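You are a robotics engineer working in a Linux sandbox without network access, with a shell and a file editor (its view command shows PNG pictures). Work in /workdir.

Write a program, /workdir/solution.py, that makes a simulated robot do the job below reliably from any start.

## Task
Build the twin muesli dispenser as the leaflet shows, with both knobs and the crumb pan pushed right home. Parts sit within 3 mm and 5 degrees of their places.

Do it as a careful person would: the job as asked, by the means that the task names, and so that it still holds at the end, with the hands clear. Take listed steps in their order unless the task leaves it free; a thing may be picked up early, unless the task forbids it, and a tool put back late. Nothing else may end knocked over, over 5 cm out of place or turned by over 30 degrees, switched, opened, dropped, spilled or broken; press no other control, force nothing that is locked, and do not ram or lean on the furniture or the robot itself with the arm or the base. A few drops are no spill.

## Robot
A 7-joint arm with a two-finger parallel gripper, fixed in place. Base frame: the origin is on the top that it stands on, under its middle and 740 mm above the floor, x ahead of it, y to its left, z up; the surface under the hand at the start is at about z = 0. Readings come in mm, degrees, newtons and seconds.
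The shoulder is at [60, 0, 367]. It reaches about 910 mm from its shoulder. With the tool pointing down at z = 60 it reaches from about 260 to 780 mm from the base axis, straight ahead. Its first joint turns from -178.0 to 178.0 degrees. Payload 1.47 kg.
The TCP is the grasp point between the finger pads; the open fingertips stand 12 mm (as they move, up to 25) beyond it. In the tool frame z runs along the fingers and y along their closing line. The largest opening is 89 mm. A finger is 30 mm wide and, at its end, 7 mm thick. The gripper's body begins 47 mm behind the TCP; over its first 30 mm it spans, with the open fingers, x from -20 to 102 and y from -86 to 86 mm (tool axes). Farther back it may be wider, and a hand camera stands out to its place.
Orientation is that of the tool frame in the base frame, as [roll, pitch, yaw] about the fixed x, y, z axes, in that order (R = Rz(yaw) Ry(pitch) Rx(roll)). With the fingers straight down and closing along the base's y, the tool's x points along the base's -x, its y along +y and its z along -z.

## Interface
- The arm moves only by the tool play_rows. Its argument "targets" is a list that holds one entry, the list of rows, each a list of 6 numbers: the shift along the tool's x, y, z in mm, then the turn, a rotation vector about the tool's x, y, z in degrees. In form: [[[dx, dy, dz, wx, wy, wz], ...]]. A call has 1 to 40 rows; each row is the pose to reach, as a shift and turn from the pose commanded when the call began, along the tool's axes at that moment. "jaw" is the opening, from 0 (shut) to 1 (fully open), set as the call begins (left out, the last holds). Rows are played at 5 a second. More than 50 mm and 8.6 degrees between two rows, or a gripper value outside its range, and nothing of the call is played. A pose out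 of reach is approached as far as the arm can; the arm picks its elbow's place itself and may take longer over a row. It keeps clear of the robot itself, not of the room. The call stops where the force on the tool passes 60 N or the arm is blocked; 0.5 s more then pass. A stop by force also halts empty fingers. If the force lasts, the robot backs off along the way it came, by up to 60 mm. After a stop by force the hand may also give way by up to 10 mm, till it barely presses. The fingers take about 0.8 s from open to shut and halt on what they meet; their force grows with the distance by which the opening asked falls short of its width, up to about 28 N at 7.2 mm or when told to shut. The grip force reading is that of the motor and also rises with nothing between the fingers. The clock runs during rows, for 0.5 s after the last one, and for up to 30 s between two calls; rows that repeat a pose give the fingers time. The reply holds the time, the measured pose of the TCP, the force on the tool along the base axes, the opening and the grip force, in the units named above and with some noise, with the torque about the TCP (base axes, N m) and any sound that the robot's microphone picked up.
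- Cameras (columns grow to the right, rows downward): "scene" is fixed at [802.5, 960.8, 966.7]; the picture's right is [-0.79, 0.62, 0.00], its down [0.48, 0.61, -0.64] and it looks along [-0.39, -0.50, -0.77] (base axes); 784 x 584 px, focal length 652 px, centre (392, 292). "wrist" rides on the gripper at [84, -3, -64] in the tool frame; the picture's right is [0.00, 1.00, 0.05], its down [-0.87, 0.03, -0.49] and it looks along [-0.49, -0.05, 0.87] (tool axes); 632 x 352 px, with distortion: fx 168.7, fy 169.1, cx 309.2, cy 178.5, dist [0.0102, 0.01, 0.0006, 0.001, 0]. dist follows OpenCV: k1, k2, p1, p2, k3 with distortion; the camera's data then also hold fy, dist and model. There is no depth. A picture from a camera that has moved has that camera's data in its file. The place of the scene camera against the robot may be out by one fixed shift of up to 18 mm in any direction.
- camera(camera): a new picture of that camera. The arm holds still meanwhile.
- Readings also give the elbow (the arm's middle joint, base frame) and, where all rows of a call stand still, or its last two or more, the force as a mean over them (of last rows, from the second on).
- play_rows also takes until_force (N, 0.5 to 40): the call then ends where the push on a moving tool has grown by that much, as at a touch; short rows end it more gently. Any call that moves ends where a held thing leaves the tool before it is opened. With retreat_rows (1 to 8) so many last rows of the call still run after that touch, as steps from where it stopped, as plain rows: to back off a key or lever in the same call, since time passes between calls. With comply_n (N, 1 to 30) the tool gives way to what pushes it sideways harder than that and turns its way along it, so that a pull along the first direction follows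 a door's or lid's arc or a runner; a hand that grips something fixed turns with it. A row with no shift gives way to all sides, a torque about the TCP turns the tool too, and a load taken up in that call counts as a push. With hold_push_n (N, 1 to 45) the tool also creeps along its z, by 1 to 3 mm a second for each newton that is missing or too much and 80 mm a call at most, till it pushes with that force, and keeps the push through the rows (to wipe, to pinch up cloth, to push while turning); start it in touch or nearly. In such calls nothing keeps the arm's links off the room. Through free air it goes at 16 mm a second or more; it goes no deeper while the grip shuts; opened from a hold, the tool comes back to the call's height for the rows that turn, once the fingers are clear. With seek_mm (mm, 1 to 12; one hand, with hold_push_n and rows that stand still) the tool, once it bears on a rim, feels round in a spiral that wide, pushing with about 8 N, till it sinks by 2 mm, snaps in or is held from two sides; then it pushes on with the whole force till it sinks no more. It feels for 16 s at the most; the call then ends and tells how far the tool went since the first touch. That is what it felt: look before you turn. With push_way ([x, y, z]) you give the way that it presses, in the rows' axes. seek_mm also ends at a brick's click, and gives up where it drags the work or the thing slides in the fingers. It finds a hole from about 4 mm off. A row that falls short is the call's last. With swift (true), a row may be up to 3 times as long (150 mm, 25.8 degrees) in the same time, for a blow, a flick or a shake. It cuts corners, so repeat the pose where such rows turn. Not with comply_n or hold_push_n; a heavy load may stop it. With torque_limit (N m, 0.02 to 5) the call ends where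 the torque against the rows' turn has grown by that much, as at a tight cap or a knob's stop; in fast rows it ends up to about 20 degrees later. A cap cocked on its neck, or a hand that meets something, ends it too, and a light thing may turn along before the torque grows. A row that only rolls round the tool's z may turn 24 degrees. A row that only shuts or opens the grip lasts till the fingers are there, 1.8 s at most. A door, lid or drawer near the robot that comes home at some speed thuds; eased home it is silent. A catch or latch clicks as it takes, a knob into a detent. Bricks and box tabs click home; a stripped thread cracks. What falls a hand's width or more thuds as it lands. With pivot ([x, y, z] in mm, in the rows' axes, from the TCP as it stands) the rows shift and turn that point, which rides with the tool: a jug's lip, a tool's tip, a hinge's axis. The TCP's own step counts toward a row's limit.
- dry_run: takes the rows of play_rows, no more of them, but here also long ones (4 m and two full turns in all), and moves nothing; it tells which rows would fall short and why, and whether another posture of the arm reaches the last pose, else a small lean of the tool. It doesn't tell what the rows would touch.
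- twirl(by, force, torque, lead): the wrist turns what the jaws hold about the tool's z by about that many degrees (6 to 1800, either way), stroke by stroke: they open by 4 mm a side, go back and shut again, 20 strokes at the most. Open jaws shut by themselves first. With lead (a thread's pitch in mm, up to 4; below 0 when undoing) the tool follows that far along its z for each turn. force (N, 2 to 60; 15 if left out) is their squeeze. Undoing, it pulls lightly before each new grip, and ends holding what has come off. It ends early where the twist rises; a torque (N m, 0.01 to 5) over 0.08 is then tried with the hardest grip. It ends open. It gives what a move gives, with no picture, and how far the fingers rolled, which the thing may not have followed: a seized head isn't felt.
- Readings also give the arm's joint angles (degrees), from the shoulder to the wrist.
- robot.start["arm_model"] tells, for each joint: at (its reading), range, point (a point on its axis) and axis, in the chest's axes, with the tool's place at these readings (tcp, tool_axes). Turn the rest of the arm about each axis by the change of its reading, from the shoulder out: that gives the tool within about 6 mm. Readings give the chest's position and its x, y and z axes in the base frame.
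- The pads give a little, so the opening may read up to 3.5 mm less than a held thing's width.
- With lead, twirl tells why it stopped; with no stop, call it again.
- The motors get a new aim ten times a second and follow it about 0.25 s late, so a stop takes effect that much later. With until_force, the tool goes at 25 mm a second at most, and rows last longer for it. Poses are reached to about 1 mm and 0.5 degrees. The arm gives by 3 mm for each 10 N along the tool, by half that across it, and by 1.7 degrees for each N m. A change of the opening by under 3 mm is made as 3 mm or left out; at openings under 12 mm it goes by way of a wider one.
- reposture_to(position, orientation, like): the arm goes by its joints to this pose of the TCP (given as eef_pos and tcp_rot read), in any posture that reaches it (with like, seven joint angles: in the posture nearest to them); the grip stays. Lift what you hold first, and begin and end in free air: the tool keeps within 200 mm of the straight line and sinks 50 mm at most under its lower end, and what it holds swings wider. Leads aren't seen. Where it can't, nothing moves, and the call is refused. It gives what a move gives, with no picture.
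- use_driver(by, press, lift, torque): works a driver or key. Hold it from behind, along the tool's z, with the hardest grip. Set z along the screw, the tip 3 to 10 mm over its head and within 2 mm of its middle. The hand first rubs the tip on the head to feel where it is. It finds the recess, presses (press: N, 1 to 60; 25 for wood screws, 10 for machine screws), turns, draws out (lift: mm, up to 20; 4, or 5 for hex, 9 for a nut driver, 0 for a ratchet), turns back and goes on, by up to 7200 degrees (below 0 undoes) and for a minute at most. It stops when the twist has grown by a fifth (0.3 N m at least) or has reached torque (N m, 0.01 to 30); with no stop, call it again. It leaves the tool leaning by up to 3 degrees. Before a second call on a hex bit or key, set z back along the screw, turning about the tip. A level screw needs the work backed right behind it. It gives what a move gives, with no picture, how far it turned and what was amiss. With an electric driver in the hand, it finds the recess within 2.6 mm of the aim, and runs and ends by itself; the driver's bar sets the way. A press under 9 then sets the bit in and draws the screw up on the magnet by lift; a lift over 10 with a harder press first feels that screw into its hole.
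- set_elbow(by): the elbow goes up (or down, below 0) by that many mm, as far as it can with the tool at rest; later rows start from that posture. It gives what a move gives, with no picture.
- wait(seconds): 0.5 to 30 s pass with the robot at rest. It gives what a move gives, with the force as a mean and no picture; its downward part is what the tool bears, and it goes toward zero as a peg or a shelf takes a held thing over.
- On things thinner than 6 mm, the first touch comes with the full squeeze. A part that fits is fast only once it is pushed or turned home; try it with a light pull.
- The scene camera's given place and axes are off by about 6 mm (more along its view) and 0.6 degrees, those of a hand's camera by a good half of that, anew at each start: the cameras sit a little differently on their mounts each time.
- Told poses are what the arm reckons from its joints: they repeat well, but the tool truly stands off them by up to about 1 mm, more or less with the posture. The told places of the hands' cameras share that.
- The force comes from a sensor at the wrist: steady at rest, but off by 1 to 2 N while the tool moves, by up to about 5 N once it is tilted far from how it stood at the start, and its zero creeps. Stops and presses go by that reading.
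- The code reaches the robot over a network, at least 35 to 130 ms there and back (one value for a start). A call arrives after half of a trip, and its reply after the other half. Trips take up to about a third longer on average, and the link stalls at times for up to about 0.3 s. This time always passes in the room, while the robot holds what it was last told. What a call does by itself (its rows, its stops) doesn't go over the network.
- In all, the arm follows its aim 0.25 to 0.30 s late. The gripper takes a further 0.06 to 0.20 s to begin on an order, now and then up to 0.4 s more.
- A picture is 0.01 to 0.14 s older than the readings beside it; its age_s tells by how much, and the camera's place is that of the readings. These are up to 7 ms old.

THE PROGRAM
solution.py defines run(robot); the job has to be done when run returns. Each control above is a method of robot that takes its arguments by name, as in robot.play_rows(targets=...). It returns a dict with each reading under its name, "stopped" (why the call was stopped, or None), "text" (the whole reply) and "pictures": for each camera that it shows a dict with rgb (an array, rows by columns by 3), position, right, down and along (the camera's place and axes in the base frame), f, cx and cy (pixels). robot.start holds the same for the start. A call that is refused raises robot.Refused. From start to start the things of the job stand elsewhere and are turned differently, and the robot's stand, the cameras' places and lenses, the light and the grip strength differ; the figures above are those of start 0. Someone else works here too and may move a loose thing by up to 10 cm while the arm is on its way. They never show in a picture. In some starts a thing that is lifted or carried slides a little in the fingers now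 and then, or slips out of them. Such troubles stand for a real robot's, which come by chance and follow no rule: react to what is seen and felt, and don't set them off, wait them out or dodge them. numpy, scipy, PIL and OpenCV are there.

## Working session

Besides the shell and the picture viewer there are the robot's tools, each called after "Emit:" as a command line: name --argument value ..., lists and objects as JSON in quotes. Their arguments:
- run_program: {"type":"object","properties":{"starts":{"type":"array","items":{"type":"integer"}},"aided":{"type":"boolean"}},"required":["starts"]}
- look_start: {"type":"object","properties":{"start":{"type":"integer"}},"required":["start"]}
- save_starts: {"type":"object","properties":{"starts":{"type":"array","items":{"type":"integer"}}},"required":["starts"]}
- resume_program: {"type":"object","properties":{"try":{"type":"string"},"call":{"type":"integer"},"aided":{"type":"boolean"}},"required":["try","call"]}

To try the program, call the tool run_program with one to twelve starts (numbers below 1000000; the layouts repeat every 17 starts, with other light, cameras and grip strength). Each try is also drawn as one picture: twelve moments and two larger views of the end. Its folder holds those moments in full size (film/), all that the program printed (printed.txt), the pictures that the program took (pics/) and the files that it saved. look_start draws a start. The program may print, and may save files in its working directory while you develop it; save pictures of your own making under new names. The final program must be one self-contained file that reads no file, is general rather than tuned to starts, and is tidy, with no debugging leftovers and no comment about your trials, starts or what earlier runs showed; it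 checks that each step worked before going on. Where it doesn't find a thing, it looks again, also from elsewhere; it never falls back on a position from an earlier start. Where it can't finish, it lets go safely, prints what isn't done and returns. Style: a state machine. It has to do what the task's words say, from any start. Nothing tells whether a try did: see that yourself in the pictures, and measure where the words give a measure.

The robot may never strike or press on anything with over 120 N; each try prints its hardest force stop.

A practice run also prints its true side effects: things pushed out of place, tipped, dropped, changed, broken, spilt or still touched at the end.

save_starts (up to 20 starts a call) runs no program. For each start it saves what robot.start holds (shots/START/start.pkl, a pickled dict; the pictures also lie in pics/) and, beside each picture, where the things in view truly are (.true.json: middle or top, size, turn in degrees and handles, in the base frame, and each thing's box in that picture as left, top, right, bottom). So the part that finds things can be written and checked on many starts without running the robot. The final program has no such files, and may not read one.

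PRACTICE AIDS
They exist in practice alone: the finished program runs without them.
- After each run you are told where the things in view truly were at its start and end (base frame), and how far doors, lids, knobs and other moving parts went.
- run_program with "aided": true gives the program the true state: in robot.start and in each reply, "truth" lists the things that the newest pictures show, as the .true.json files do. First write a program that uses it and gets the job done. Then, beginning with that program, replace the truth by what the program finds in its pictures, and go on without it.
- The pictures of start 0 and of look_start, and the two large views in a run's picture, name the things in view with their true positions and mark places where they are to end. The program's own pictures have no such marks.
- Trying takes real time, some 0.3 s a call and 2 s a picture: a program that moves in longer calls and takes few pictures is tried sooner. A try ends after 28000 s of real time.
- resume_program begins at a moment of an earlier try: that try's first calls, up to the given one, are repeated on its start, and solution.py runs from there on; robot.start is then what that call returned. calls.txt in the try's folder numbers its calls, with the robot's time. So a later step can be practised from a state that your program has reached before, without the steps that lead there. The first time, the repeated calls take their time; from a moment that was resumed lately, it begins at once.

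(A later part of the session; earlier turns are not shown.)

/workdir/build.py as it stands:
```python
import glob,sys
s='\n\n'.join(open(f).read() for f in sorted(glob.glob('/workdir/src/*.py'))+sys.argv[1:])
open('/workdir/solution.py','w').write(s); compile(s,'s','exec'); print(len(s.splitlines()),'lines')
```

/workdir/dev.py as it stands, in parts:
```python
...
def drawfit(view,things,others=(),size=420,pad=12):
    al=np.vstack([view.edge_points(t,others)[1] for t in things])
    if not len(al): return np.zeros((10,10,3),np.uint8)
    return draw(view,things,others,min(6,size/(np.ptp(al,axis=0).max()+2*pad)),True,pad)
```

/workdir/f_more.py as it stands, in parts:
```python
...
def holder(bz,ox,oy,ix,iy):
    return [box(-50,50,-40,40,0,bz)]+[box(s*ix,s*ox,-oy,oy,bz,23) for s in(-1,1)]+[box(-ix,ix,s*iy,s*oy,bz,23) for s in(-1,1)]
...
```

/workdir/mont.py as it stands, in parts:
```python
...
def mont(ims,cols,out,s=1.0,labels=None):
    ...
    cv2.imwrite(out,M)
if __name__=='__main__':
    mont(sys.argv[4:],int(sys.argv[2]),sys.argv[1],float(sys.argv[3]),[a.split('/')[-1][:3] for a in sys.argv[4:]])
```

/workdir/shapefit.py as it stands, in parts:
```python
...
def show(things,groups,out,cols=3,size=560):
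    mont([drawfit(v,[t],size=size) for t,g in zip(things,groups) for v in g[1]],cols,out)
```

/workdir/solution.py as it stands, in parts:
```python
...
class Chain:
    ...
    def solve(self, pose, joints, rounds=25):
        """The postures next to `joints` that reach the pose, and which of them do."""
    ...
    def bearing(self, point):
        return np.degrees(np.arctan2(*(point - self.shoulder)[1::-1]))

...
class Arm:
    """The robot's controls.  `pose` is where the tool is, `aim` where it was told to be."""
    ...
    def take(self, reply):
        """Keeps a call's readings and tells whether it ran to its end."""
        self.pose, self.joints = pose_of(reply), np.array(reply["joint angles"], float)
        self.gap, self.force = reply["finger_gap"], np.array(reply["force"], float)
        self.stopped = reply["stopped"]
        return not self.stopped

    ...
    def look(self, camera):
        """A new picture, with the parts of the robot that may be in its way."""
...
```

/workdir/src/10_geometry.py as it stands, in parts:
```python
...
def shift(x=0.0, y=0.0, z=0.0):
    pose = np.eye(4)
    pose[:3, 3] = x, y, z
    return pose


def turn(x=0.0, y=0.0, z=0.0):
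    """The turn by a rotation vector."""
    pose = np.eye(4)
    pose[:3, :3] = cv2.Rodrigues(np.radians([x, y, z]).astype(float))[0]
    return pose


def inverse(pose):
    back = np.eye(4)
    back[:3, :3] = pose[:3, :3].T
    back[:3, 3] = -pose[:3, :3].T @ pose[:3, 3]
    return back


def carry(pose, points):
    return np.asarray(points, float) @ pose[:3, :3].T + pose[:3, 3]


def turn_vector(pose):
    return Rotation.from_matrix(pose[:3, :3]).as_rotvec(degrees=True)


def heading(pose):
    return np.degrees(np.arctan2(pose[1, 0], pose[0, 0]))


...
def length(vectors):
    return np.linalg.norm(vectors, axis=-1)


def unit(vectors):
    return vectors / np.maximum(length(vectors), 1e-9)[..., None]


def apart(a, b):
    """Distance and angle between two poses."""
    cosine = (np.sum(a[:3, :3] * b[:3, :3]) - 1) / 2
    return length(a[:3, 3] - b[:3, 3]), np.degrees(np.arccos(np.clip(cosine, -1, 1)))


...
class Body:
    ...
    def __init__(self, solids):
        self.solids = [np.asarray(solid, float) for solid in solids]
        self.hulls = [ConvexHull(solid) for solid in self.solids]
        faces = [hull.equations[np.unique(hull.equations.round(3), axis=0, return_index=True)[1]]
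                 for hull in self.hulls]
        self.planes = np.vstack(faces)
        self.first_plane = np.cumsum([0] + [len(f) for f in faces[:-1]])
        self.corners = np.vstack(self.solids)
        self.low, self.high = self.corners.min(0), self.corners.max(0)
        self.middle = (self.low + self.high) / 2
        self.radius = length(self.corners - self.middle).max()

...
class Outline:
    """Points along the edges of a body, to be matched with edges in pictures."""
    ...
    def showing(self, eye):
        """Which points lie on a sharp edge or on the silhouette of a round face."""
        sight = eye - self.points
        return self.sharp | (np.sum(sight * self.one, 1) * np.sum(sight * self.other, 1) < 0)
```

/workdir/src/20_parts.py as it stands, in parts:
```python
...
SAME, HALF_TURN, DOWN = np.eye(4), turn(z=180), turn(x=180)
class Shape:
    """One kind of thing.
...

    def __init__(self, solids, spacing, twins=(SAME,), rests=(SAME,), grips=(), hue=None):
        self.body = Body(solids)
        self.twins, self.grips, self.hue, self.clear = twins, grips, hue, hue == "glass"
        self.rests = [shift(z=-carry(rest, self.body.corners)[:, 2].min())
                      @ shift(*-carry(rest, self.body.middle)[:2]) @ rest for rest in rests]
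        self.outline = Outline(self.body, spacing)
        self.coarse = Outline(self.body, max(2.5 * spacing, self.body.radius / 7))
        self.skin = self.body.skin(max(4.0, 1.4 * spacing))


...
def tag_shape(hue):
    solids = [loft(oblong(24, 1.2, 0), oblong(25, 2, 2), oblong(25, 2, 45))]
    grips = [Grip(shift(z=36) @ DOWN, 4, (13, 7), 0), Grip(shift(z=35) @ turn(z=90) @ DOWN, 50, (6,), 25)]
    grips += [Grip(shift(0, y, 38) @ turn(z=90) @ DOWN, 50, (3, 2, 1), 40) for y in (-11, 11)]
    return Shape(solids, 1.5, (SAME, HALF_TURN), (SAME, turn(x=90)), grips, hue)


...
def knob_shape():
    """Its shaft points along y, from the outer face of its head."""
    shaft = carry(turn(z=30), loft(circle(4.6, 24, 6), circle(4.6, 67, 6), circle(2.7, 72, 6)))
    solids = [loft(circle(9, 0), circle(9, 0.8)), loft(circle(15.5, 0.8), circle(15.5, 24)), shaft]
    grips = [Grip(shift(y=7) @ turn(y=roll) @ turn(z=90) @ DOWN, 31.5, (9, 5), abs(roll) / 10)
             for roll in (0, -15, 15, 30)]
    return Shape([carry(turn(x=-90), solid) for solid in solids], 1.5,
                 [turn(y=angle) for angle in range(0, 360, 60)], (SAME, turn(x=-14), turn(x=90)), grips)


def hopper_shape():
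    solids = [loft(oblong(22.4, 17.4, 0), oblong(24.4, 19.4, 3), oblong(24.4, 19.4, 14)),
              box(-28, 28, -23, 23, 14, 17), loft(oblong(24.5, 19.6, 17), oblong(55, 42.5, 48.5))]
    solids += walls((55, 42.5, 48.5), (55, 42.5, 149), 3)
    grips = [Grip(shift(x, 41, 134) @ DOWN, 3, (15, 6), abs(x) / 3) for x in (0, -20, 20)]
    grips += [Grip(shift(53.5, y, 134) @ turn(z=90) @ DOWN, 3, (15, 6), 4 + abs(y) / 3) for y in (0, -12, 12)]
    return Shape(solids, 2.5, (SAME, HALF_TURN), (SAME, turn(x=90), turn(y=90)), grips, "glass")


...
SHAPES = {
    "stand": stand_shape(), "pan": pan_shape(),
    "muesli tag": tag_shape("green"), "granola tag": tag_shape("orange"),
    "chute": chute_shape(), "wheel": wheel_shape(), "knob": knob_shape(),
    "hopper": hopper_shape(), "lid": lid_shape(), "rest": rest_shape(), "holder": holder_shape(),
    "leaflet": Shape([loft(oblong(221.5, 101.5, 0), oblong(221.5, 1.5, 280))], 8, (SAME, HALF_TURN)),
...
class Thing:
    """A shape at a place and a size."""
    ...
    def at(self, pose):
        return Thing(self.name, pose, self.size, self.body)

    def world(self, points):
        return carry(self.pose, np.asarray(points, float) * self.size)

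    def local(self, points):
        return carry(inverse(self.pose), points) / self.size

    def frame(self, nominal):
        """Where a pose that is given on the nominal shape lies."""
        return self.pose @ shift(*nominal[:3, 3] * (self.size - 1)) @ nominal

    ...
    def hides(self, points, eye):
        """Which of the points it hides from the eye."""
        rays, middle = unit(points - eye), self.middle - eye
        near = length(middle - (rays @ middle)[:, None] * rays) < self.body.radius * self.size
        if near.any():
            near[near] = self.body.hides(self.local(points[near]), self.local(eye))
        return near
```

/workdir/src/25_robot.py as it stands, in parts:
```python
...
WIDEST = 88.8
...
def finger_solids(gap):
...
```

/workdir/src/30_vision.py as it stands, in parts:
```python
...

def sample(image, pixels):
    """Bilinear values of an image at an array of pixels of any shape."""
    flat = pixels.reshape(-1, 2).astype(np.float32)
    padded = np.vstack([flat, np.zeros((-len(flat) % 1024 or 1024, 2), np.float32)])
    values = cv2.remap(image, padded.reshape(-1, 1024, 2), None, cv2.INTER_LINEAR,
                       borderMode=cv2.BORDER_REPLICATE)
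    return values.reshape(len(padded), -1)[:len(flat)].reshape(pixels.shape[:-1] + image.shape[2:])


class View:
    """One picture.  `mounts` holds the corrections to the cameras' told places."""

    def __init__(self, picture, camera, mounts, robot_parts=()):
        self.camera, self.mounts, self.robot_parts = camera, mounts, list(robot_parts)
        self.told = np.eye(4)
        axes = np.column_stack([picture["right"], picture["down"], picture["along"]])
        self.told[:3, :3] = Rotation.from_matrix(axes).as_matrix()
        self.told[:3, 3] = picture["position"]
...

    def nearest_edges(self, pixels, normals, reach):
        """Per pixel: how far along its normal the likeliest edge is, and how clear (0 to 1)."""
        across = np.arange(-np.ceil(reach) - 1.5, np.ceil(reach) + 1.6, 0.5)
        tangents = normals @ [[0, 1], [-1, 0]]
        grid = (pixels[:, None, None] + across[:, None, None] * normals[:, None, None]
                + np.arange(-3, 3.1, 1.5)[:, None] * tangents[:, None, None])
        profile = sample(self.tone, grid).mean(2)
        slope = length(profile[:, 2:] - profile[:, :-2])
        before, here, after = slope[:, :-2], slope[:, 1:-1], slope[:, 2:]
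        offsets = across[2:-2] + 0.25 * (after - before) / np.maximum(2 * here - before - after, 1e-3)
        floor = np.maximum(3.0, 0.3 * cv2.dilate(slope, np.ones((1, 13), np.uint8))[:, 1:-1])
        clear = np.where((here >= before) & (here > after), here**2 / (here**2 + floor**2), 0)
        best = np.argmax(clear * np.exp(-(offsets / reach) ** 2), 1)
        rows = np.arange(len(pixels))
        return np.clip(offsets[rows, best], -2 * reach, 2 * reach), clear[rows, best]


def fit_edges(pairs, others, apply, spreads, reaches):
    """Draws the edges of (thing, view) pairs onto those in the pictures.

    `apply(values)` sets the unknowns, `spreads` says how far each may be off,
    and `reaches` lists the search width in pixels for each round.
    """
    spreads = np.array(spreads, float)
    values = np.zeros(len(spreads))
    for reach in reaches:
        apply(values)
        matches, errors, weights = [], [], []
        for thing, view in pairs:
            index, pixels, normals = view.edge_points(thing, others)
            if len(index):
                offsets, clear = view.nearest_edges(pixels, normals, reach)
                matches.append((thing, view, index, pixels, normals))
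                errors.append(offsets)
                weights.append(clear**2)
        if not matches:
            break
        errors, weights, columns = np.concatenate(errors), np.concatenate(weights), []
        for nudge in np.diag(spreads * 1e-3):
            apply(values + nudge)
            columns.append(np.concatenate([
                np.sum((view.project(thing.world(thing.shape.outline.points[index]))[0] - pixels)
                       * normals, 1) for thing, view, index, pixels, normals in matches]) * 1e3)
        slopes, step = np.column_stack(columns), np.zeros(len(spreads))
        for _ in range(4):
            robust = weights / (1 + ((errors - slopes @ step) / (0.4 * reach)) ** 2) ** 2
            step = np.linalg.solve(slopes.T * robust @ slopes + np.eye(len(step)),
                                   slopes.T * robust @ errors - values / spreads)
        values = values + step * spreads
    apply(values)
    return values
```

```bash
cd /workdir
python3 - <<'EOF'
s=open('src/30_vision.py').read()
a=s.index("class View:"); b=s.index("    def nearest_edges")
s=s[:a]+'''def ramp(values, start, end):
    return np.clip((values - start) / (end - start), 0, 1)


class View:
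    """One picture.  `mounts` holds the corrections to the cameras' told places."""

    SLANTS = 12

    def __init__(self, picture, camera, mounts, robot_parts):
        self.camera, self.mounts, self.robot_parts = camera, mounts, robot_parts
        self.told = shift(*picture["position"])
        axes = np.column_stack([picture["right"], picture["down"], picture["along"]])
        self.told[:3, :3] = Rotation.from_matrix(axes).as_matrix()
        self.focal = picture["f"]
        self.lens = np.array([(self.focal, 0, picture["cx"]),
                              (0, picture.get("fy", self.focal), picture["cy"]), (0, 0, 1)], float)
        self.extent = picture["rgb"].shape[1::-1]
        maps = cv2.initUndistortRectifyMap(self.lens, np.array(picture.get("dist", [0] * 5), float),
                                           None, self.lens, self.extent, cv2.CV_32FC1)
        self.rgb = cv2.remap(np.ascontiguousarray(picture["rgb"], np.uint8), *maps, cv2.INTER_CUBIC,
                             borderMode=cv2.BORDER_REPLICATE)
        self.tone = cv2.GaussianBlur(np.sqrt((self.rgb + np.float32(10)) * 255), (0, 0), 0.55)
        self.hues = {}

    @property
    def eye(self):
        return (self.told @ self.mounts[self.camera])[:3, 3]

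    @property
    def matrix(self):
        return self.lens @ inverse(self.told @ self.mounts[self.camera])[:3]

    def project(self, points):
        """The points' pixels, and which of them lie in the picture."""
        rays = carry(self.matrix, points)
        pixels = rays[..., :2] / np.maximum(rays[..., 2:], 1.0)
        inside = ((pixels > 5) & (pixels + 6 < self.extent)).all(-1) & (rays[..., 2] > 15)
        return pixels, inside & (length(pixels - self.lens[:2, 2]) < 1.5 * self.focal)

    def sees(self, points, things):
        """Which points are in the picture and hidden neither by the robot nor by the things."""
        seen = self.project(points)[1]
        for blocker in [*things, *self.robot_parts]:
            if seen.any() and not (blocker.shape and blocker.shape.clear):
                seen[seen] = ~blocker.hides(points[seen], self.eye)
        return seen

    def detail(self, points):
        """Pixels per mm at these points."""
        return self.focal / length(points - self.eye)

    def edge_points(self, thing, others=()):
        """Indices, pixels and pixel normals of the thing's edge points that are in sight."""
        outline = thing.shape.outline
        index = np.flatnonzero(outline.showing(thing.local(self.eye)))
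        points = thing.world(outline.points[index])
        pixels = self.project(points)[0]
        along = self.project(thing.world(outline.points[index] + outline.ways[index]))[0] - pixels
        seen = length(along) > 0.3 * self.detail(points)
        seen &= self.sees(points, [thing, *(other for other in others if other is not thing)])
        return index[seen], pixels[seen], unit(along[seen]) @ [[0, 1], [-1, 0]]

    def hue(self, name):
        """How well each pixel has this colour, from 0 to 1."""
        if name not in self.hues:
            logs = 2 * np.log(self.tone)
            chroma = logs[..., ::2] - logs[..., 1:2]
            red, blue = np.moveaxis(chroma - np.median(chroma[::8, ::8], (0, 1)), -1, 0)
            self.hues[name] = HUES[name](red, blue).astype(np.float32)
        return self.hues[name]

    @functools.cached_property
    def lines(self):
        """For each slant, how clearly an edge runs that way through each pixel (0 to 255)."""
        x, y = np.meshgrid(*[np.arange(-4.0, 5)] * 2)
        slopes = []
        for angle in np.arange(self.SLANTS) * np.pi / self.SLANTS:
            along, across = x * np.cos(angle) + y * np.sin(angle), y * np.cos(angle) - x * np.sin(angle)
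            kernel = across * np.exp(-along**2 / 8 - across**2 / 0.9)
            slope = cv2.filter2D(self.tone, -1, kernel / np.sum(kernel * across))
            slopes.append(np.sqrt(cv2.transform(slope * slope, np.ones((1, 3)))))
        steepest = np.max(slopes, 0)
        noise = np.clip(3 * np.percentile(steepest[::4, ::4], 35), 1.5, 4)
        return np.array([
            255 * slope**2 / (slope**2 + noise**2) * (slope > 0.88 * steepest)
            * (slope > 0.75 * cv2.dilate(slope, np.ones((3, 3), np.uint8))) for slope in slopes], np.uint8)

    @functools.cached_property
    def near_lines(self):
        """The same, widened by some pixels and less what mere clutter would give."""
        wide = [cv2.GaussianBlur(cv2.dilate(lines, np.ones((3, 3), np.uint8)), (0, 0), 1.3)
                for lines in self.lines]
        return np.array([(lines - 0.6 * cv2.blur(lines, (21, 21))) / 2 for lines in wide], np.int8)

    def look_up(self, maps, columns, rows, right, down):
        """The values of `lines` or `near_lines` for edges that run (right, down) at these pixels."""
        slants = (cv2.phase(right, down).reshape(right.shape) * np.float32(self.SLANTS / np.pi) + 0.5)
        width, height = self.extent
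        index = slants.astype(np.int32) * height + np.clip(rows + 0.5, 0, height - 1).astype(np.int32)
        return maps.take(index * width + np.clip(columns + 0.5, 0, width - 1).astype(np.int32), mode="wrap")

'''+s[b:]
s=s.replace('''def sample(image''','''# Colours, by the logs of red over green and of blue over green.
HUES = {
    "red": lambda red, blue: ramp(red, 0.4, 0.7) * ramp(red + 2 * blue, -0.1, 0.3),
    "blue": lambda red, blue: ramp(blue - red, 0.45, 0.8) * ramp(blue, 0.05, 0.2),
    "green": lambda red, blue: ramp(-red, 0.05, 0.25) * ramp(-blue, 0.1, 0.35),
    "orange": lambda red, blue: ramp(red, 0.25, 0.6) * ramp(-blue, 0.2, 0.5),
    "wood": lambda red, blue: ramp(red, -0.02, 0.08) * ramp(-blue, 0.1, 0.25),
}


def sample(image''')
open('src/30_vision.py','w').write(s)
s=open('src/20_parts.py').read()
s=s.replace("grips=(), hue=None):","grips=(), hue=None, clear=False):").replace('twins, grips, hue, hue == "glass"','twins, grips, hue, clear').replace('grips, "glass")','grips, clear=True)')
s=s.replace("        self.coarse = Outline(self.body, max(2.5 * spacing, self.body.radius / 7))\n","").replace("(SAME, turn(x=-14), turn(x=90))","(SAME, turn(x=90))")
open('src/20_parts.py','w').write(s)
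EOF
cat > src/35_find.py <<'EOF'
# --------------------------------------------------------------------------
# Finding things
# --------------------------------------------------------------------------

def nudge(values):
    return shift(*values[:3]) @ turn(*values[3:6])


def thinned(items, count):
    return items[np.linspace(0, len(items) - 1, min(count, len(items))).astype(int)]


def grid(frame, half_x, half_y, step):
    """Points that cover a rectangle around the origin of a frame."""
    x, y = np.meshgrid(np.arange(-half_x, half_x + 1, step), np.arange(-half_y, half_y + 1, step))
    return carry(frame, np.column_stack([x.ravel(), y.ravel(), np.zeros(x.size)]))


def best_views(thing, views, others, count):
    """The views that show the thing best."""
    points = thing.world(thinned(thing.shape.skin, 30))
    others = [other for other in others if other is not thing]
    worth = [view.sees(points, others).mean() ** 2 * view.detail(thing.middle) for view in views]
    return [views[k] for k in np.argsort(worth)[::-1][:count] if worth[k] > 0.05]


def refit(thing, views, others, spreads, reaches, axes=SAME):
    """Fits a thing's pose.  `spreads` are along and about `axes`, then for its size."""
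    pose, size, pivot = thing.pose, thing.size, shift(*thing.middle - axes[:3, 3]) @ axes

    def apply(values):
        thing.pose = pivot @ nudge(values) @ inverse(pivot) @ pose
        thing.size = size + values[6:].sum()

    fit_edges([(thing, view) for view in views], others, apply, spreads, reaches)


def match(thing, views, others):
    """How well the pictures bear a thing out, from 0 to 1."""
    edges, hues = [np.zeros(10)], [np.zeros(2)]
    for view in views:
        _, pixels, normals = view.edge_points(thing, others)
        if len(pixels):
            edges.append(view.look_up(view.lines, *pixels.T, -normals[:, 1], normals[:, 0].copy()) / 255)
        if thing.shape.hue:
            points = thing.world(thinned(thing.shape.skin, 80) * 0.85 + 0.15 * thing.body.middle)
            points = points[view.sees(points, [other for other in others if other is not thing])]
            hues.append(sample(view.hue(thing.shape.hue), view.project(points)[0]))
    colour = ramp(np.concatenate(hues).mean(), 0, 0.45) if thing.shape.hue else 1
    return np.concatenate(edges).mean() * colour


def rough_match(thing, turns, spots, view):
    """A quick measure of fit in one view, for the thing in each turn at each spot."""
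    outline, matrix = thing.shape.outline, view.matrix
    eyes = ((view.eye - spots - turns[:, None, :3, 3]) @ turns[:, :3, :3]).reshape(-1, 3) / thing.size
    cameras = np.repeat((matrix @ turns)[:, None], len(spots), 1).astype(np.float32)
    cameras[..., 3] += spots @ matrix[:, :3].T
    cameras = cameras.reshape(-1, 3, 4)
    aspects, scores = np.rint(unit(eyes) * 2.4) @ (49, 7, 1), np.zeros(len(eyes))
    for aspect in np.unique(aspects):
        alike = np.flatnonzero(aspects == aspect)
        eye = eyes[alike].mean(0)
        index = np.flatnonzero(outline.showing(eye))
        if not thing.shape.clear:
            index = index[~thing.body.hides(outline.points[index], eye)]
        index = thinned(index, 56)
        points = np.vstack([outline.points[index].T * thing.size, np.ones(len(index))]).astype(np.float32)
        ways = outline.ways[index].T.astype(np.float32)
        for batch in np.array_split(alike, len(alike) // 1000 + 1):
            rows = cameras[batch].swapaxes(0, 1)
            (u, v, depth), (du, dv, deeper) = rows @ points, rows[..., :3] @ ways
            u, v = u / depth, v / depth
            scores[batch] = view.look_up(view.near_lines, u, v, du - u * deeper, dv - v * deeper).mean(1)
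    return scores.reshape(len(turns), len(spots)) / 127


def guesses(thing, turns, spots, views, others, count):
    """The likeliest poses of a thing among these turns and spots, as things."""
    turns = np.array(turns)
    middles = spots + thing.at(turns[0]).middle
    worth = np.array([view.sees(middles, others) * view.detail(middles) for view in views])
    used = (worth > 0) & (worth >= np.sort(worth, 0)[-3:][0])
    colour = np.ones(len(spots))
    if thing.shape.hue:
        colour = sum(use * sample(cv2.blur(view.hue(thing.shape.hue), (9, 9)), view.project(middles)[0])
                     for view, use in zip(views, used)) / np.maximum(used.sum(0), 1)
        used &= colour > 0.12
    scores = np.zeros((len(turns), len(spots)))
    for view, use in zip(views, used):
        scores[:, use] += rough_match(thing, turns, spots[use], view)
    scores *= ramp(colour, -0.3, 0.4) / (used.sum(0) + 0.5)
    found = []
    while len(found) < count and scores.max(initial=0) > 0.05:
        way, spot = np.unravel_index(scores.argmax(), scores.shape)
        found.append(thing.at(shift(*spots[spot]) @ turns[way]))
        scores[np.ix_([apart(other, turns[way])[1] < 25 for other in turns],
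                      length(spots - spots[spot]) < 8 + thing.body.radius / 5)] = 0
    return found


def resting_turns(thing, rest):
    """The thing lying in one way, turned about the upright in small steps."""
    rest = thing.at(SAME).frame(rest)
    repeats = any(apart(HALF_TURN @ rest, rest @ twin)[1] < 1 for twin in thing.shape.twins)
    span = 180 if repeats else 360
    count = int(span * thing.body.radius / 480) + 3
    return [turn(z=span * k / count) @ rest for k in range(count)]


def overlap(thing, other):
    """How deep one thing reaches into the other's bounds."""
    if length(thing.middle - other.middle) > thing.body.radius * thing.size + other.body.radius * other.size:
        return 0
    planes = other.body.wrapping
    points = other.local(thing.world(thinned(thing.shape.skin, 300)))
    return -(points @ planes[:, :3].T + planes[:, 3]).max(1).min()
EOF
python3 - <<'EOF'
s=open('/workdir/src/10_geometry.py').read()
s=s.replace("        self.low, self.high = self.corners.min(0), self.corners.max(0)\n        self.middle = (self.low + self.high) / 2\n","        self.wrapping = np.unique(ConvexHull(self.corners).equations.round(3), axis=0)\n        self.middle = (self.corners.min(0) + self.corners.max(0)) / 2\n")
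open('/workdir/src/10_geometry.py','w').write(s)
s=open('/workdir/src/30_vision.py').read()
s=s.replace('''    spreads = np.array(spreads, float)
    values = np.zeros(len(spreads))
''','''    steps = np.diag(np.array(spreads, float))[np.flatnonzero(spreads)]
    amounts = np.zeros(len(steps))
''').replace('''        apply(values)
        matches,''','''        apply(amounts @ steps)
        matches,''').replace('''        for nudge in np.diag(spreads * 1e-3):
            apply(values + nudge)
''','''        for step in steps:
            apply(amounts @ steps + step * 1e-3)
''')
a=s.index("        slopes, step = np.column_stack")
s=s[:a]+'''        slopes, change = np.column_stack(columns), np.zeros(len(steps))
        for _ in range(4):
            robust = weights / (1 + ((errors - slopes @ change) / (0.4 * reach)) ** 2) ** 2
            change = np.linalg.solve(slopes.T * robust @ slopes + np.eye(len(steps)),
                                     slopes.T * robust @ errors - amounts)
        amounts = amounts + change
    apply(amounts @ steps)
'''
open('/workdir/src/30_vision.py','w').write(s)
EOF
cat > tr.py <<'EOF'
from dev import *
NAMES={'crumb pan':'pan','paddle wheel':'wheel','portion knob':'knob','hopper lid':'lid','dispenser stand':'stand','parts rest':'rest','hopper holder':'holder'}
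def true_thing(t,size):
    n=NAMES.get(t['name'],t['name'])
    if n not in SHAPES: return None
    R=turn(z=t['yaw'])
    if n=='leaflet': size=t['size'][0]/443
    if n=='hopper' and t['tilt']>45:
        h=t['foot_top_z'][1]-t['foot_top_z'][0]; R=R@(turn(x=-90) if h<98*size else turn(y=90))
    if n=='holder' and t['tilt']>100: R=R@DOWN
    return Thing(n,shift(*t['centre'])@R@shift(*-SHAPES[n].body.middle*size),size)
def truths(lists):
    T={}
    for l in lists:
        for t in l or []: T[(t['name'],round(t['centre'][0]/30),round(t['centre'][1]/30))]=t
    size=[t for t in T.values() if 'stand' in t['name']][0]['size'][0]/320
    out=[]
    for t in T.values():
        x=true_thing(t,size)
        if x and not any(o.name==x.name and length(o.middle-x.middle)<10 for o in out): out.append(x)
    return out
class Fake:
    def camera(s,camera): return dict(pictures={camera:s.pic})
def load(run):
    D=pickle.load(open(f'runs/{run}/survey.pkl','rb')); r=Fake(); r.start=D['start']; arm=Arm(r); V=[]
    for s in D['shots']:
        arm.pose,arm.joints,arm.gap,r.pic=s['pose'],s['joints'],s['gap'],s['pic']; V.append(arm.look(s['cam']))
    T=[s['truth'] for s in D['shots']]
    return arm,V,truths(T) if any(T) else None
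def err(t,T):
    c=[x for x in T if x.name==t.name]
    if not c: return np.full(3,999.),999
    x=min(c,key=lambda x:length(x.middle-t.middle))
    return t.middle-x.middle,min(apart(t.pose@w,x.pose)[1] for w in t.shape.twins)
EOF
cat > t.py <<'EOF'
from tr import *
for i in range(12):
    arm,V,T=load(f'011_start{i}'); c=arm.chain; sc=[v for v in V if v.camera=='scene'][0]; W=[v for v in V if v.camera=='wrist']
    hit=sc.eye-sc.told[:3,2]*sc.eye[2]/sc.told[2,2]; t=time.time(); [v.near_lines for v in V[:2]]; t1=time.time()
    G=[]
    for size in (.95,1,1.05):
        G+=guesses(Thing('stand',SAME,size),[turn(z=c.bearing(hit)+a) for a in range(-30,150,3)],grid(shift(*hit),200,200,7),V[:2],[],2)
    t2=time.time()
    for g in G: refit(g,V[:2],[],(8,8,6,0,0,3,.03),(5,4,3,2,1.5))
    m=[match(g,V[:2],[]) for g in G]; g=G[int(np.argmax(m))]
    print(i,np.round([t1-t,t2-t1,time.time()-t2],1),np.round(m,2),*err(g,T),round(g.size-T[0].size,3))
EOF
python3 t.py
```

```text
0 [0.1 0.7 0.4] [0.29 0.14 0.51 0.19 0.3  0.15] [ 0.81 -0.77 -3.61] 0.6387562992595412 -0.009
1 [0.1 0.7 0.4] [0.45 0.23 0.39 0.16 0.23 0.16] [ 3.5   0.11 -2.55] 0.7858927168576285 0.004
2 [0.1 0.7 0.4] [0.47 0.21 0.5  0.15 0.17 0.12] [-1.12  5.18  0.98] 0.522865593905866 0.008
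3 [0.1 0.7 0.4] [0.47 0.1  0.47 0.21 0.22 0.13] [-1.54 -2.07 -0.73] 0.1533070331271506 -0.02
4 [0.1 0.7 0.4] [0.38 0.15 0.23 0.11 0.19 0.13] [ 2.19  1.16 -2.53] 0.9253232222452052 -0.01
5 [0.1 0.7 0.4] [0.51 0.16 0.51 0.14 0.43 0.18] [ 3.53 -1.12 -1.87] 0.28839563461575907 0.009
6 [0.1 0.6 0.3] [0.22 0.18 0.31 0.15 0.55 0.16] [ 1.17 -0.6  -5.05] 0.5225310704312892 -0.007
7 [0.1 0.7 0.3] [0.53 0.16 0.32 0.1  0.07 0.09] [ 0.85 -1.33  0.61] 0.4397607181069048 -0.003
8 [0.1 0.7 0.4] [0.43 0.14 0.25 0.15 0.14 0.12] [-2.74  0.56 -4.75] 0.4808125584950625 -0.005
9 [0.1 0.7 0.3] [0.53 0.19 0.49 0.13 0.21 0.09] [-2.66  0.67 -3.71] 0.10098398000208998 -0.0
10 [0.1 0.7 0.4] [0.24 0.15 0.52 0.18 0.51 0.19] [ 0.57  2.09 -2.55] 0.42618649851369944 0.006
11 [0.1 0.6 0.4] [0.39 0.13 0.32 0.05 0.21 0.16] [0.47 6.42 1.26] 1.7534398015445742 -0.014
```

```bash
cd /workdir && cat > src/37_world.py <<'EOF'
class World:
    """What is known about the table and everything on it."""

    STOCK = {"leaflet": 1, "pan": 1, "chute": 2, "wheel": 2, "lid": 2, "rest": 2, "holder": 2,
             "knob": 2, "muesli tag": 1, "granola tag": 1, "hopper": 2}
    SURE, LIKELY = 0.36, 0.27

    def __init__(self, mounts):
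        self.mounts, self.stand, self.things = mounts, None, []

    @property
    def table(self):
        return self.stand.pose[2, 3]

    def named(self, *names):
        return [thing for thing in self.things if thing.name in names]

    def missing(self):
        return [name for name, count in self.STOCK.items() if len(self.named(name)) < count]

    def find_stand(self, views, near):
        turns, spots = [turn(z=angle) for angle in range(0, 360, 3)], grid(shift(*near), 250, 250, 7)
        stands = [guess for size in (0.94, 0.98, 1.02, 1.06)
                  for guess in guesses(Thing("stand", SAME, size), turns, spots, views, [], 2)]
        for stand in stands:
            refit(stand, views, [], (8, 8, 6, 0, 0, 3, 0.03), (5, 4, 3, 2, 1.5))
        stands = [stand for stand in stands if match(stand, views, []) > self.LIKELY]
        if stands:
            self.stand = max(stands, key=lambda stand: match(stand, views, []))
            self.things = [self.stand]
        return bool(stands)

    def calibrate_wrist(self, views):
        """Fits the stand and the wrist camera's mount to views taken with the hand wide open."""
        stand, fingers = self.stand, Shape(finger_solids(round(WIDEST)), 4)
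        pose, size, mount = stand.pose, stand.size, self.mounts["wrist"]
        pairs = [(stand, view) for view in views]
        for view in views:
            hand = Thing("fingers", view.robot_parts[0].pose, body=fingers.body)
            hand.shape = fingers
            pairs.append((hand, view))

        def apply(values):
            self.mounts["wrist"] = mount @ nudge(values)
            stand.pose, stand.size = pose @ nudge(values[6:]), size + values[12]

        fit_edges(pairs, self.things, apply, (3, 3, 4, 0.4, 0.4, 0.4, 5, 5, 5, 0, 0, 2, 0.03),
                  (7, 6, 5, 4, 3, 2, 2, 1.5, 1.2))

    def calibrate_scene(self, views):
        """Fits the scene camera's mount to the things that the wrist camera has placed."""
        def score(mount):
            self.mounts["scene"] = mount
            return sum(rough_match(thing, thing.pose[None], np.zeros((1, 3)), views[-1]).sum()
                       for thing in self.things)

        start = max((shift(*spot) for spot in grid(SAME, 42, 42, 6)), key=score)

        def apply(values):
            self.mounts["scene"] = start @ nudge(values)

        fit_edges(list(itertools.product(self.things, views)), self.things, apply,
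                  (15, 15, 20, 0.8, 0.8, 0.8), (6, 5, 4, 3, 2, 2, 1.5))

    def spots(self, name, upright):
        """Where such a thing may stand: on the table, or on a board."""
        spots, size = [grid(self.stand.pose @ shift(y=30), 600, 320, 5)], self.stand.size
        if name == "hopper" and upright:
            spots += [[holder.world((0, 0, 9))] for holder in self.named("holder")]
        if name.endswith(("tag", "knob")):
            spots += [grid(rest.pose @ shift(z=6 * size), 72, 56, 4) for rest in self.named("rest")]
        return np.vstack(spots)

    def find(self, name, views):
        """Adds as many of the missing things of this kind as the views show."""
        shape, wanted, found = SHAPES[name], self.STOCK[name] - len(self.named(name)), []
        model = Thing(name, SAME, self.stand.size)
        for rest in shape.rests:
            spots = self.spots(name, rest is shape.rests[0])
            for guess in guesses(model, resting_turns(model, rest), spots, views, self.things, 4 + 3 * wanted):
                best = best_views(guess, views, self.things, 4)
                refit(guess, best, self.things, (5, 5, 1, 0, 0, 5), (3, 2.5, 2, 1.5))
                if not any(self.clash(guess, other) for other in self.things):
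                    found.append((match(guess, best, self.things), guess))
            chosen = []
            for score, guess in sorted(found, key=lambda entry: -entry[0]):
                if not any(self.clash(guess, other) for _, other in chosen):
                    chosen.append((score, guess))
            if sum(score > self.SURE for score, _ in chosen) >= wanted:
                break
        self.log = chosen  # DEV
        self.things += [guess for score, guess in chosen[:wanted] if score > self.LIKELY]

    @staticmethod
    def clash(thing, other):
        """Whether two things cannot both be where they seem to be."""
        if (thing.shape.hue == "wood") != (other.shape.hue == "wood"):
            return False
        return (length(thing.middle - other.middle) < 20
                or max(overlap(thing, other), overlap(other, thing)) > 5)

    def find_leaflet(self, views):
        turns = [turn(z=heading(self.stand.pose) + angle) for angle in np.arange(-6, 7, 1.5)]
        spots = grid(self.stand.pose @ shift(y=250), 600, 200, 7)
        boards = [guess for size in (0.92, 0.95, 0.98, 1.01, 1.04, 1.07)
                  for guess in guesses(Thing("leaflet", SAME, size), turns, spots, views, [], 1)]
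        for board in boards:
            refit(board, views, self.things, (8, 8, 0, 0, 0, 2, 0.03), (5, 4, 3, 2, 1.5))
        scores = [match(board, views, self.things) for board in boards]
        self.log = sorted(zip(scores, boards), key=lambda e: -e[0])  # DEV
        if max(scores, default=0) > self.LIKELY:
            self.things.append(boards[np.argmax(scores)])
EOF
cat > t_find.py <<'EOF'
from tr import *
def survey(run,verbose=True):
    arm,V,T=load(run); c=arm.chain; SC=[v for v in V if v.camera=='scene']; sc=SC[0]; W=[v for v in V if v.camera=='wrist']
    hit=sc.eye-sc.told[:3,2]*sc.eye[2]/sc.told[2,2]; t=time.time()
    w=World(arm.mounts); w.find_stand(V[:2],hit); w.calibrate_wrist(W)
    e,a=err(w.stand,T); print(run,'stand',e,round(a,1),round(w.stand.size-T[0].size,3),'t',round(time.time()-t),end=' | ')
    def rep(n):
        k=w.STOCK[n]; E=[err(g,T) for s,g in w.log[:k]]
        print(n[:4],' '.join(f"{s*100:.0f}"+('' if length(e)<3.5 and a<4 else '?' if a==999 else f'({length(e):.0f},{a:.0f})') for (s,g),(e,a) in zip(w.log,E)),'/',' '.join(f"{s*100:.0f}" for s,g in w.log[k:k+1]),end=' | ')
    for n in ('chute','wheel','pan'): w.find(n,W); rep(n)
    w.calibrate_scene(SC); print('sc',round(match(w.stand,SC,w.things),2),end=' | ')
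    w.find_leaflet(V); rep('leaflet')
    for n in w.missing():
        if n!='leaflet': w.find(n,V); rep(n)
    print('t',round(time.time()-t),flush=True)
    pickle.dump(([(x.name,x.pose,x.size) for x in w.things],arm.mounts),open(f'runs/{run}/world.pkl','wb'))
    return arm,V,T,w
if __name__=='__main__':
    for r in sys.argv[1:]: survey(r if '_' in r else f'011_start{r}')
EOF
export OMP_NUM_THREADS=1 OPENBLAS_NUM_THREADS=1; python3 t_find.py 0 1 2 3 4 5 > a.txt 2>&1 & python3 t_find.py 6 7 8 9 10 11 > b.txt 2>&1; wait; cat a.txt b.txt
```

```text
011_start0 stand [-1.1   0.52 -1.64] 0.4 -0.005 t 3 | chut 51(4,0) 48 /  | whee 49 46 /  | pan 36(4,1) / 28 | sc 0.6 | leaf 42(14,0) / 27 | lid 63 56 / 34 | rest 43 39 / 22 | hold 67 59 /  | knob 49 45 / 40 | mues 50(4,0) / 1 | gran 64 / 0 | hopp 39(4,0) 36 / 15 | t 25
011_start1 stand [-0.83  0.24 -0.98] 0.5 -0.001 t 3 | chut 47 45 / 20 | whee 47 44 /  | pan 40 /  | sc 0.51 | leaf 34(33,0) / 32 | lid 80 68 / 39 | rest 41 39 / 26 | hold 61 /  | knob 51 46(5,0) / 35 | mues 51 / 5 | gran 13(15,5) / 5 | hopp 33 28(6,0) / 26 | t 35
011_start2 stand [-0.15  4.07  4.09] 0.2 -0.0 t 4 | chut 49(5,0) 46(5,1) /  | whee 49(5,1) 46(7,1) /  | pan 40(7,1) /  | sc 0.64 | leaf 37(7,0) / 36 | lid 76(5,0) 73(5,0) /  | rest 41(6,0) 33(7,1) / 10 | hold 48(5,0) /  | knob 48(6,0) 44(7,0) / 20 | mues 56(5,0) / 12 | gran 47(4,1) / 4 | hopp 40(7,0) 31 / 23 | t 34
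011_start3 stand [-1.96 -1.42 -6.08] 0.1 -0.0 t 3 | chut 47(8,1) 38(5,1) /  | whee 48(7,1) 40(7,1) /  | pan 45(6,0) /  | sc 0.57 | leaf 45(7,1) / 44 | lid 75(7,0) 71(7,0) /  | rest 42(7,1) 25(220,24) / 22 | hold 76(6,0) 19(10,180) / 18 | knob 42(12,1) 32(11,3) / 26 | mues 13(18,0) / 8 | gran 32(13,2) / 16 | hopp 34(5,0) 29(13,1) / 24 | t 38
011_start4 stand [-0.31 -0.1   0.31] 0.2 -0.004 t 4 | chut 52 52 /  | whee 50 38 /  | pan 45 / 28 | sc 0.61 | leaf 46(22,0) / 33 | lid 78 69 / 34 | rest 41 30(1,179) / 28 | hold 65 58 /  | knob 51 47 / 45 | mues 18(5,3) / 0 | gran 31(7,17) / 19 | hopp 35 27 / 27 | t 35
011_start5 stand [ 0.66  0.13 -0.53] 0.4 0.001 t 4 | chut 41(4,2) 39(4,3) /  | whee 48 37 /  | pan 44 /  | sc 0.49 | leaf 43(23,0) / 34 | lid 71 70(4,1) /  | rest 48 27(2,180) / 21 | hold 69 38(394,180) / 26 | knob 52 39(458,145) / 30 | mues  /  | gran 28(20,1) / 22 | hopp 33 30(7,0) / 20 | t 38
011_start6 stand [-1.37  0.14 -5.24] 0.4 -0.004 t 3 | chut 49(6,0) 46(5,0) / 18 | whee 46(6,0) 43(6,1) /  | pan 34(7,1) /  | sc 0.58 | leaf 37(40,0) / 27 | lid 70(6,0) 66(6,0) / 19 | rest 37(5,0) 35(7,1) / 30 | hold 68(6,0) 52(6,0) /  | knob 57(9,0) 52(6,1) / 34 | mues 31(11,0) / 2 | gran 31(6,0) / 10 | hopp 37(5,0) 34(5,0) / 18 | t 37
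011_start7 stand [ 1.21 -1.29  1.4 ] 0.3 -0.0 t 3 | chut 48 48 /  | whee 47 43 /  | pan 46(3,180) /  | sc 0.49 | leaf 32(22,1) / 20 | lid 75 59 / 24 | rest 48 41 / 23 | hold 61 26 /  | knob 54 43(5,0) / 42 | mues 18(5,1) / 5 | gran 24(1,5) / 10 | hopp 34(5,0) 31(4,0) / 25 | t 38
011_start8 stand [-0.54  1.31 -5.13] 0.4 -0.002 t 4 | chut 54(7,2) 47(7,2) /  | whee 46(6,0) 36(6,2) /  | pan 37(7,180) /  | sc 0.54 | leaf 37(42,0) / 35 | lid 85(7,0) 74(8,0) / 34 | rest 42(6,1) 29(5,0) / 27 | hold 66(6,0) 63(6,0) /  | knob 46(643,117) 40(489,124) / 38 | mues 0(36,90) /  | gran 37(10,1) / 13 | hopp 35(7,0) 32(6,180) / 24 | t 35
011_start9 stand [-2.09  0.39  0.39] 0.1 -0.004 t 3 | chut 48 42 / 15 | whee 47 40 /  | pan 39 /  | sc 0.58 | leaf 27(25,0) / 25 | lid 71 62 / 43 | rest 36 31(1,4) / 22 | hold 66 41 /  | knob 59 54 / 40 | mues 1(4,29) / 1 | gran 61(5,0) / 12 | hopp 36 29 / 12 | t 35
011_start10 stand [-1.39  0.84 -0.45] 0.3 -0.0 t 3 | chut 48 48 / 11 | whee 47 41 /  | pan 42 /  | sc 0.52 | leaf 43(17,0) / 40 | lid 73 73 /  | rest 46 45 / 20 | hold 64 25 /  | knob 53 49(7,0) / 41 | mues 38(8,0) / 5 | gran 47(7,0) / 8 | hopp 32 32(5,1) / 18 | t 34
011_start11 stand [-1.29  1.6   1.14] 0.2 -0.003 t 3 | chut 50 48(4,2) /  | whee 51 49 /  | pan 45 /  | sc 0.63 | leaf 40(4,0) / 38 | lid 81 72 / 32 | rest 41 40 / 27 | hold 65 20(9,180) /  | knob 56 46(226,107) / 46 | mues 50 / 2 | gran 51 / 19 | hopp 33 22(412,98) / 18 | t 34
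```

```bash
cd /workdir && cat > t.py <<'EOF'
from tr import *
ims=[];M={}
for i in range(12):
    arm,V,T=load(f'011_start{i}'); W=[v for v in V if v.camera=='wrist']
    U=[t for t in T if t.name in('stand','lid','chute','holder','wheel')]; P=[t.pose for t in U]
    pairs=[(t,v) for t in U for v in best_views(t,W,T,5)]
    def ap(v):
        arm.mounts['wrist']=nudge(v)
        for k,t in enumerate(U): t.pose=P[k]@turn(z=v[6+k])
    fit_edges(pairs,T,ap,(4,4,4,.5,.5,.5)+(.5,)*len(U),(5,4,3,2,1.5,1.2)); m=M[i]=arm.mounts['wrist']
    f=Shape(finger_solids(89),2); H=[]
    for v in W:
        h=Thing('f',v.robot_parts[0].pose,body=f.body); h.shape=f; H.append(h)
    if i in (2,3,6,8): ims.append(drawfit(W[4],[H[4]],size=640))
    P=[h.pose for h in H]; out={}
    def ap(v):
        out['v']=v
        for h,p in zip(H,P): h.pose=p@shift(*v)
    fit_edges(list(zip(H,W)),[],ap,(2,2,2),(3,2,1.5,1.2))
    print(i,'mount',m[:3,3],turn_vector(m),'fingers off',out['v'],'f',W[0].focal)
pickle.dump(M,open('truemounts.pkl','wb'))
mont(ims,2,'v/m0.png')
EOF
python3 t.py
```

```text
0 mount [-0.19 -0.69 -4.57] [-0.46 -0.19 -0.33] fingers off [-0.15  0.5  -0.34] f 168.7
1 mount [-0.4   1.71  0.27] [-0.19 -0.07 -0.35] fingers off [ 1.1   0.06 -1.  ] f 160.4
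2 mount [0.08 1.46 5.78] [-0.32  0.28 -0.34] fingers off [-0.25  0.41 -0.05] f 172.2
3 mount [  0.15   1.29 -10.37] [ 0.26  0.22 -0.24] fingers off [ 0.38  0.08 -1.63] f 160.9
4 mount [-0.17  1.78 -4.01] [-0.21  0.17  0.08] fingers off [ 0.18  0.08 -0.63] f 162.3
5 mount [1.01 2.88 2.63] [-0.27  0.1   0.01] fingers off [-0.13 -0.13 -0.66] f 170.7
6 mount [-0.18  0.69 -5.69] [-0.37 -0.26  0.01] fingers off [ 0.48  0.98 -0.04] f 219.7
7 mount [-2.4   0.26 -0.78] [-0.08  0.24  0.19] fingers off [ 0.57 -0.05  0.12] f 220.1
8 mount [ 0.65  1.26 -7.16] [ 0.03 -0.06  0.08] fingers off [ 0.27  0.11 -0.52] f 174.0
9 mount [ 2.76 -1.33 -2.51] [-0.38 -0.43 -0.1 ] fingers off [ 0.42 -0.11  0.25] f 212.1
10 mount [ 1.44 -1.61 -1.3 ] [-0.7   0.11 -0.19] fingers off [-0.13 -0.09  1.32] f 155.1
11 mount [ 3.    0.68 -0.26] [-0.34  0.29 -0.04] fingers off [ 0.5   0.4  -0.29] f 232.9
```

View /workdir/v/m0.png

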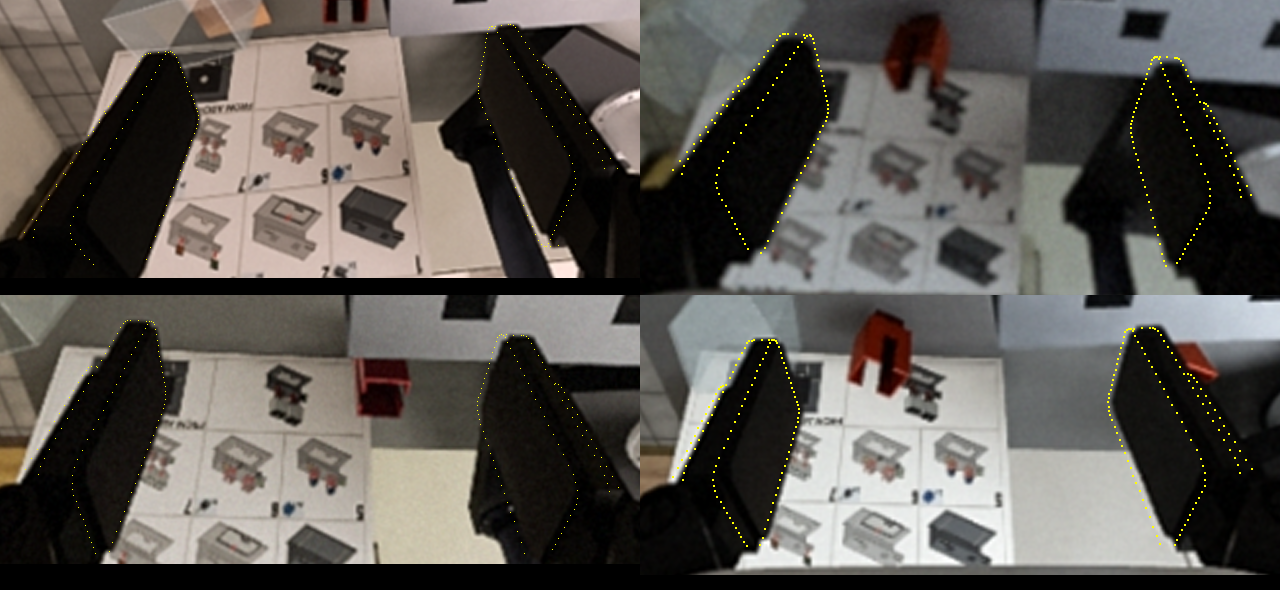

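```bash
cd /workdir && python3 - <<'EOF'
s=open('src/37_world.py').read()
a=s.index("        stand, fingers = self.stand"); b=s.index("    def calibrate_scene")
s=s[:a]+'''        fingers, pairs, scores = Shape(finger_solids(round(WIDEST)), 4), [], 0
        offsets = np.vstack([grid(shift(z=z), 8, 8, 1) for z in range(-16, 17)])
        for view in views:
            hand = Thing("fingers", view.robot_parts[0].pose, body=fingers.body)
            hand.shape = fingers
            pairs.append((hand, view))
            scores += rough_match(hand, hand.pose[None], -offsets @ view.told[:3, :3].T, view)
        mount = self.mounts["wrist"] @ shift(*offsets[scores.argmax()])
        stand, pose, size = self.stand, self.stand.pose, self.stand.size

        def apply(values):
            self.mounts["wrist"] = mount @ nudge(values)
            stand.pose, stand.size = pose @ nudge(values[6:]), size + values[12]

        apply(np.zeros(13))
        refit(stand, views, [], (8, 8, 8, 0, 0, 2, 0.03), (6, 5, 4, 3))
        pose, size = stand.pose, stand.size
        fit_edges(pairs + [(stand, view) for view in views], self.things, apply,
                  (2, 2, 3, 0.4, 0.4, 0.4, 5, 5, 5, 0, 0, 2, 0.03), (3, 3, 2.5, 2, 2, 1.5, 1.2))

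'''+s[b:]
open('src/37_world.py','w').write(s)
EOF
cat > t.py <<'EOF'
from tr import *
M=pickle.load(open('truemounts.pkl','rb'))
for i in range(12):
    arm,V,T=load(f'011_start{i}'); W=[v for v in V if v.camera=='wrist']; sc=[v for v in V if v.camera=='scene'][0]
    hit=sc.eye-sc.told[:3,2]*sc.eye[2]/sc.told[2,2]
    w=World(arm.mounts); w.find_stand(V[:2],hit); w.calibrate_wrist(W); d=inverse(M[i])@arm.mounts['wrist']
    e,a=err(w.stand,T); print(i,'stand',e,round(a,1),round(w.stand.size-T[0].size,3),'mount err',d[:3,3],turn_vector(d))
EOF
python3 t.py
```

```text
0 stand [-1.05  0.88  0.2 ] 0.4 -0.004 mount err [-2.07 -0.77  0.36] [-0.1   0.12  0.06]
1 stand [-0.83  0.24 -0.98] 0.5 -0.001 mount err [-0.02  0.7   1.81] [ 0.17 -0.08 -0.02]
2 stand [-1.1   0.72 -0.59] 0.2 -0.0 mount err [-0.9   0.19  0.66] [ 0.15 -0.03  0.01]
3 stand [-0.65  0.27 -1.37] 0.1 -0.0 mount err [-0.15 -1.81  2.03] [-0.08 -0.1   0.04]
4 stand [-0.31 -0.09  0.33] 0.2 -0.004 mount err [ 0.08 -0.37  0.66] [-0.04 -0.04  0.06]
5 stand [-0.04  0.1  -2.34] 0.4 0.001 mount err [0.21 0.49 2.41] [ 0.42 -0.1   0.09]
6 stand [-1.03  0.8  -0.58] 0.5 -0.003 mount err [-1.1   0.23  1.14] [0.06 0.   0.04]
7 stand [-0.3   0.27 -1.  ] 0.4 -0.002 mount err [-0.72  1.42  1.05] [ 0.37 -0.    0.  ]
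8 stand [-0.5   1.22  0.2 ] 0.4 -0.002 mount err [-1.55 -0.11  0.62] [-0.07  0.07  0.03]
9 stand [-2.07  0.39  0.48] 0.1 -0.004 mount err [-0.74  1.19  1.16] [ 0.1   0.13 -0.01]
10 stand [-1.38  0.85 -0.46] 0.3 -0.0 mount err [-2.21  1.93  3.29] [0.39 0.15 0.07]
11 stand [-1.01  0.88 -0.48] 0.2 -0.003 mount err [-0.31  0.26  0.63] [ 0.05 -0.08  0.  ]
```

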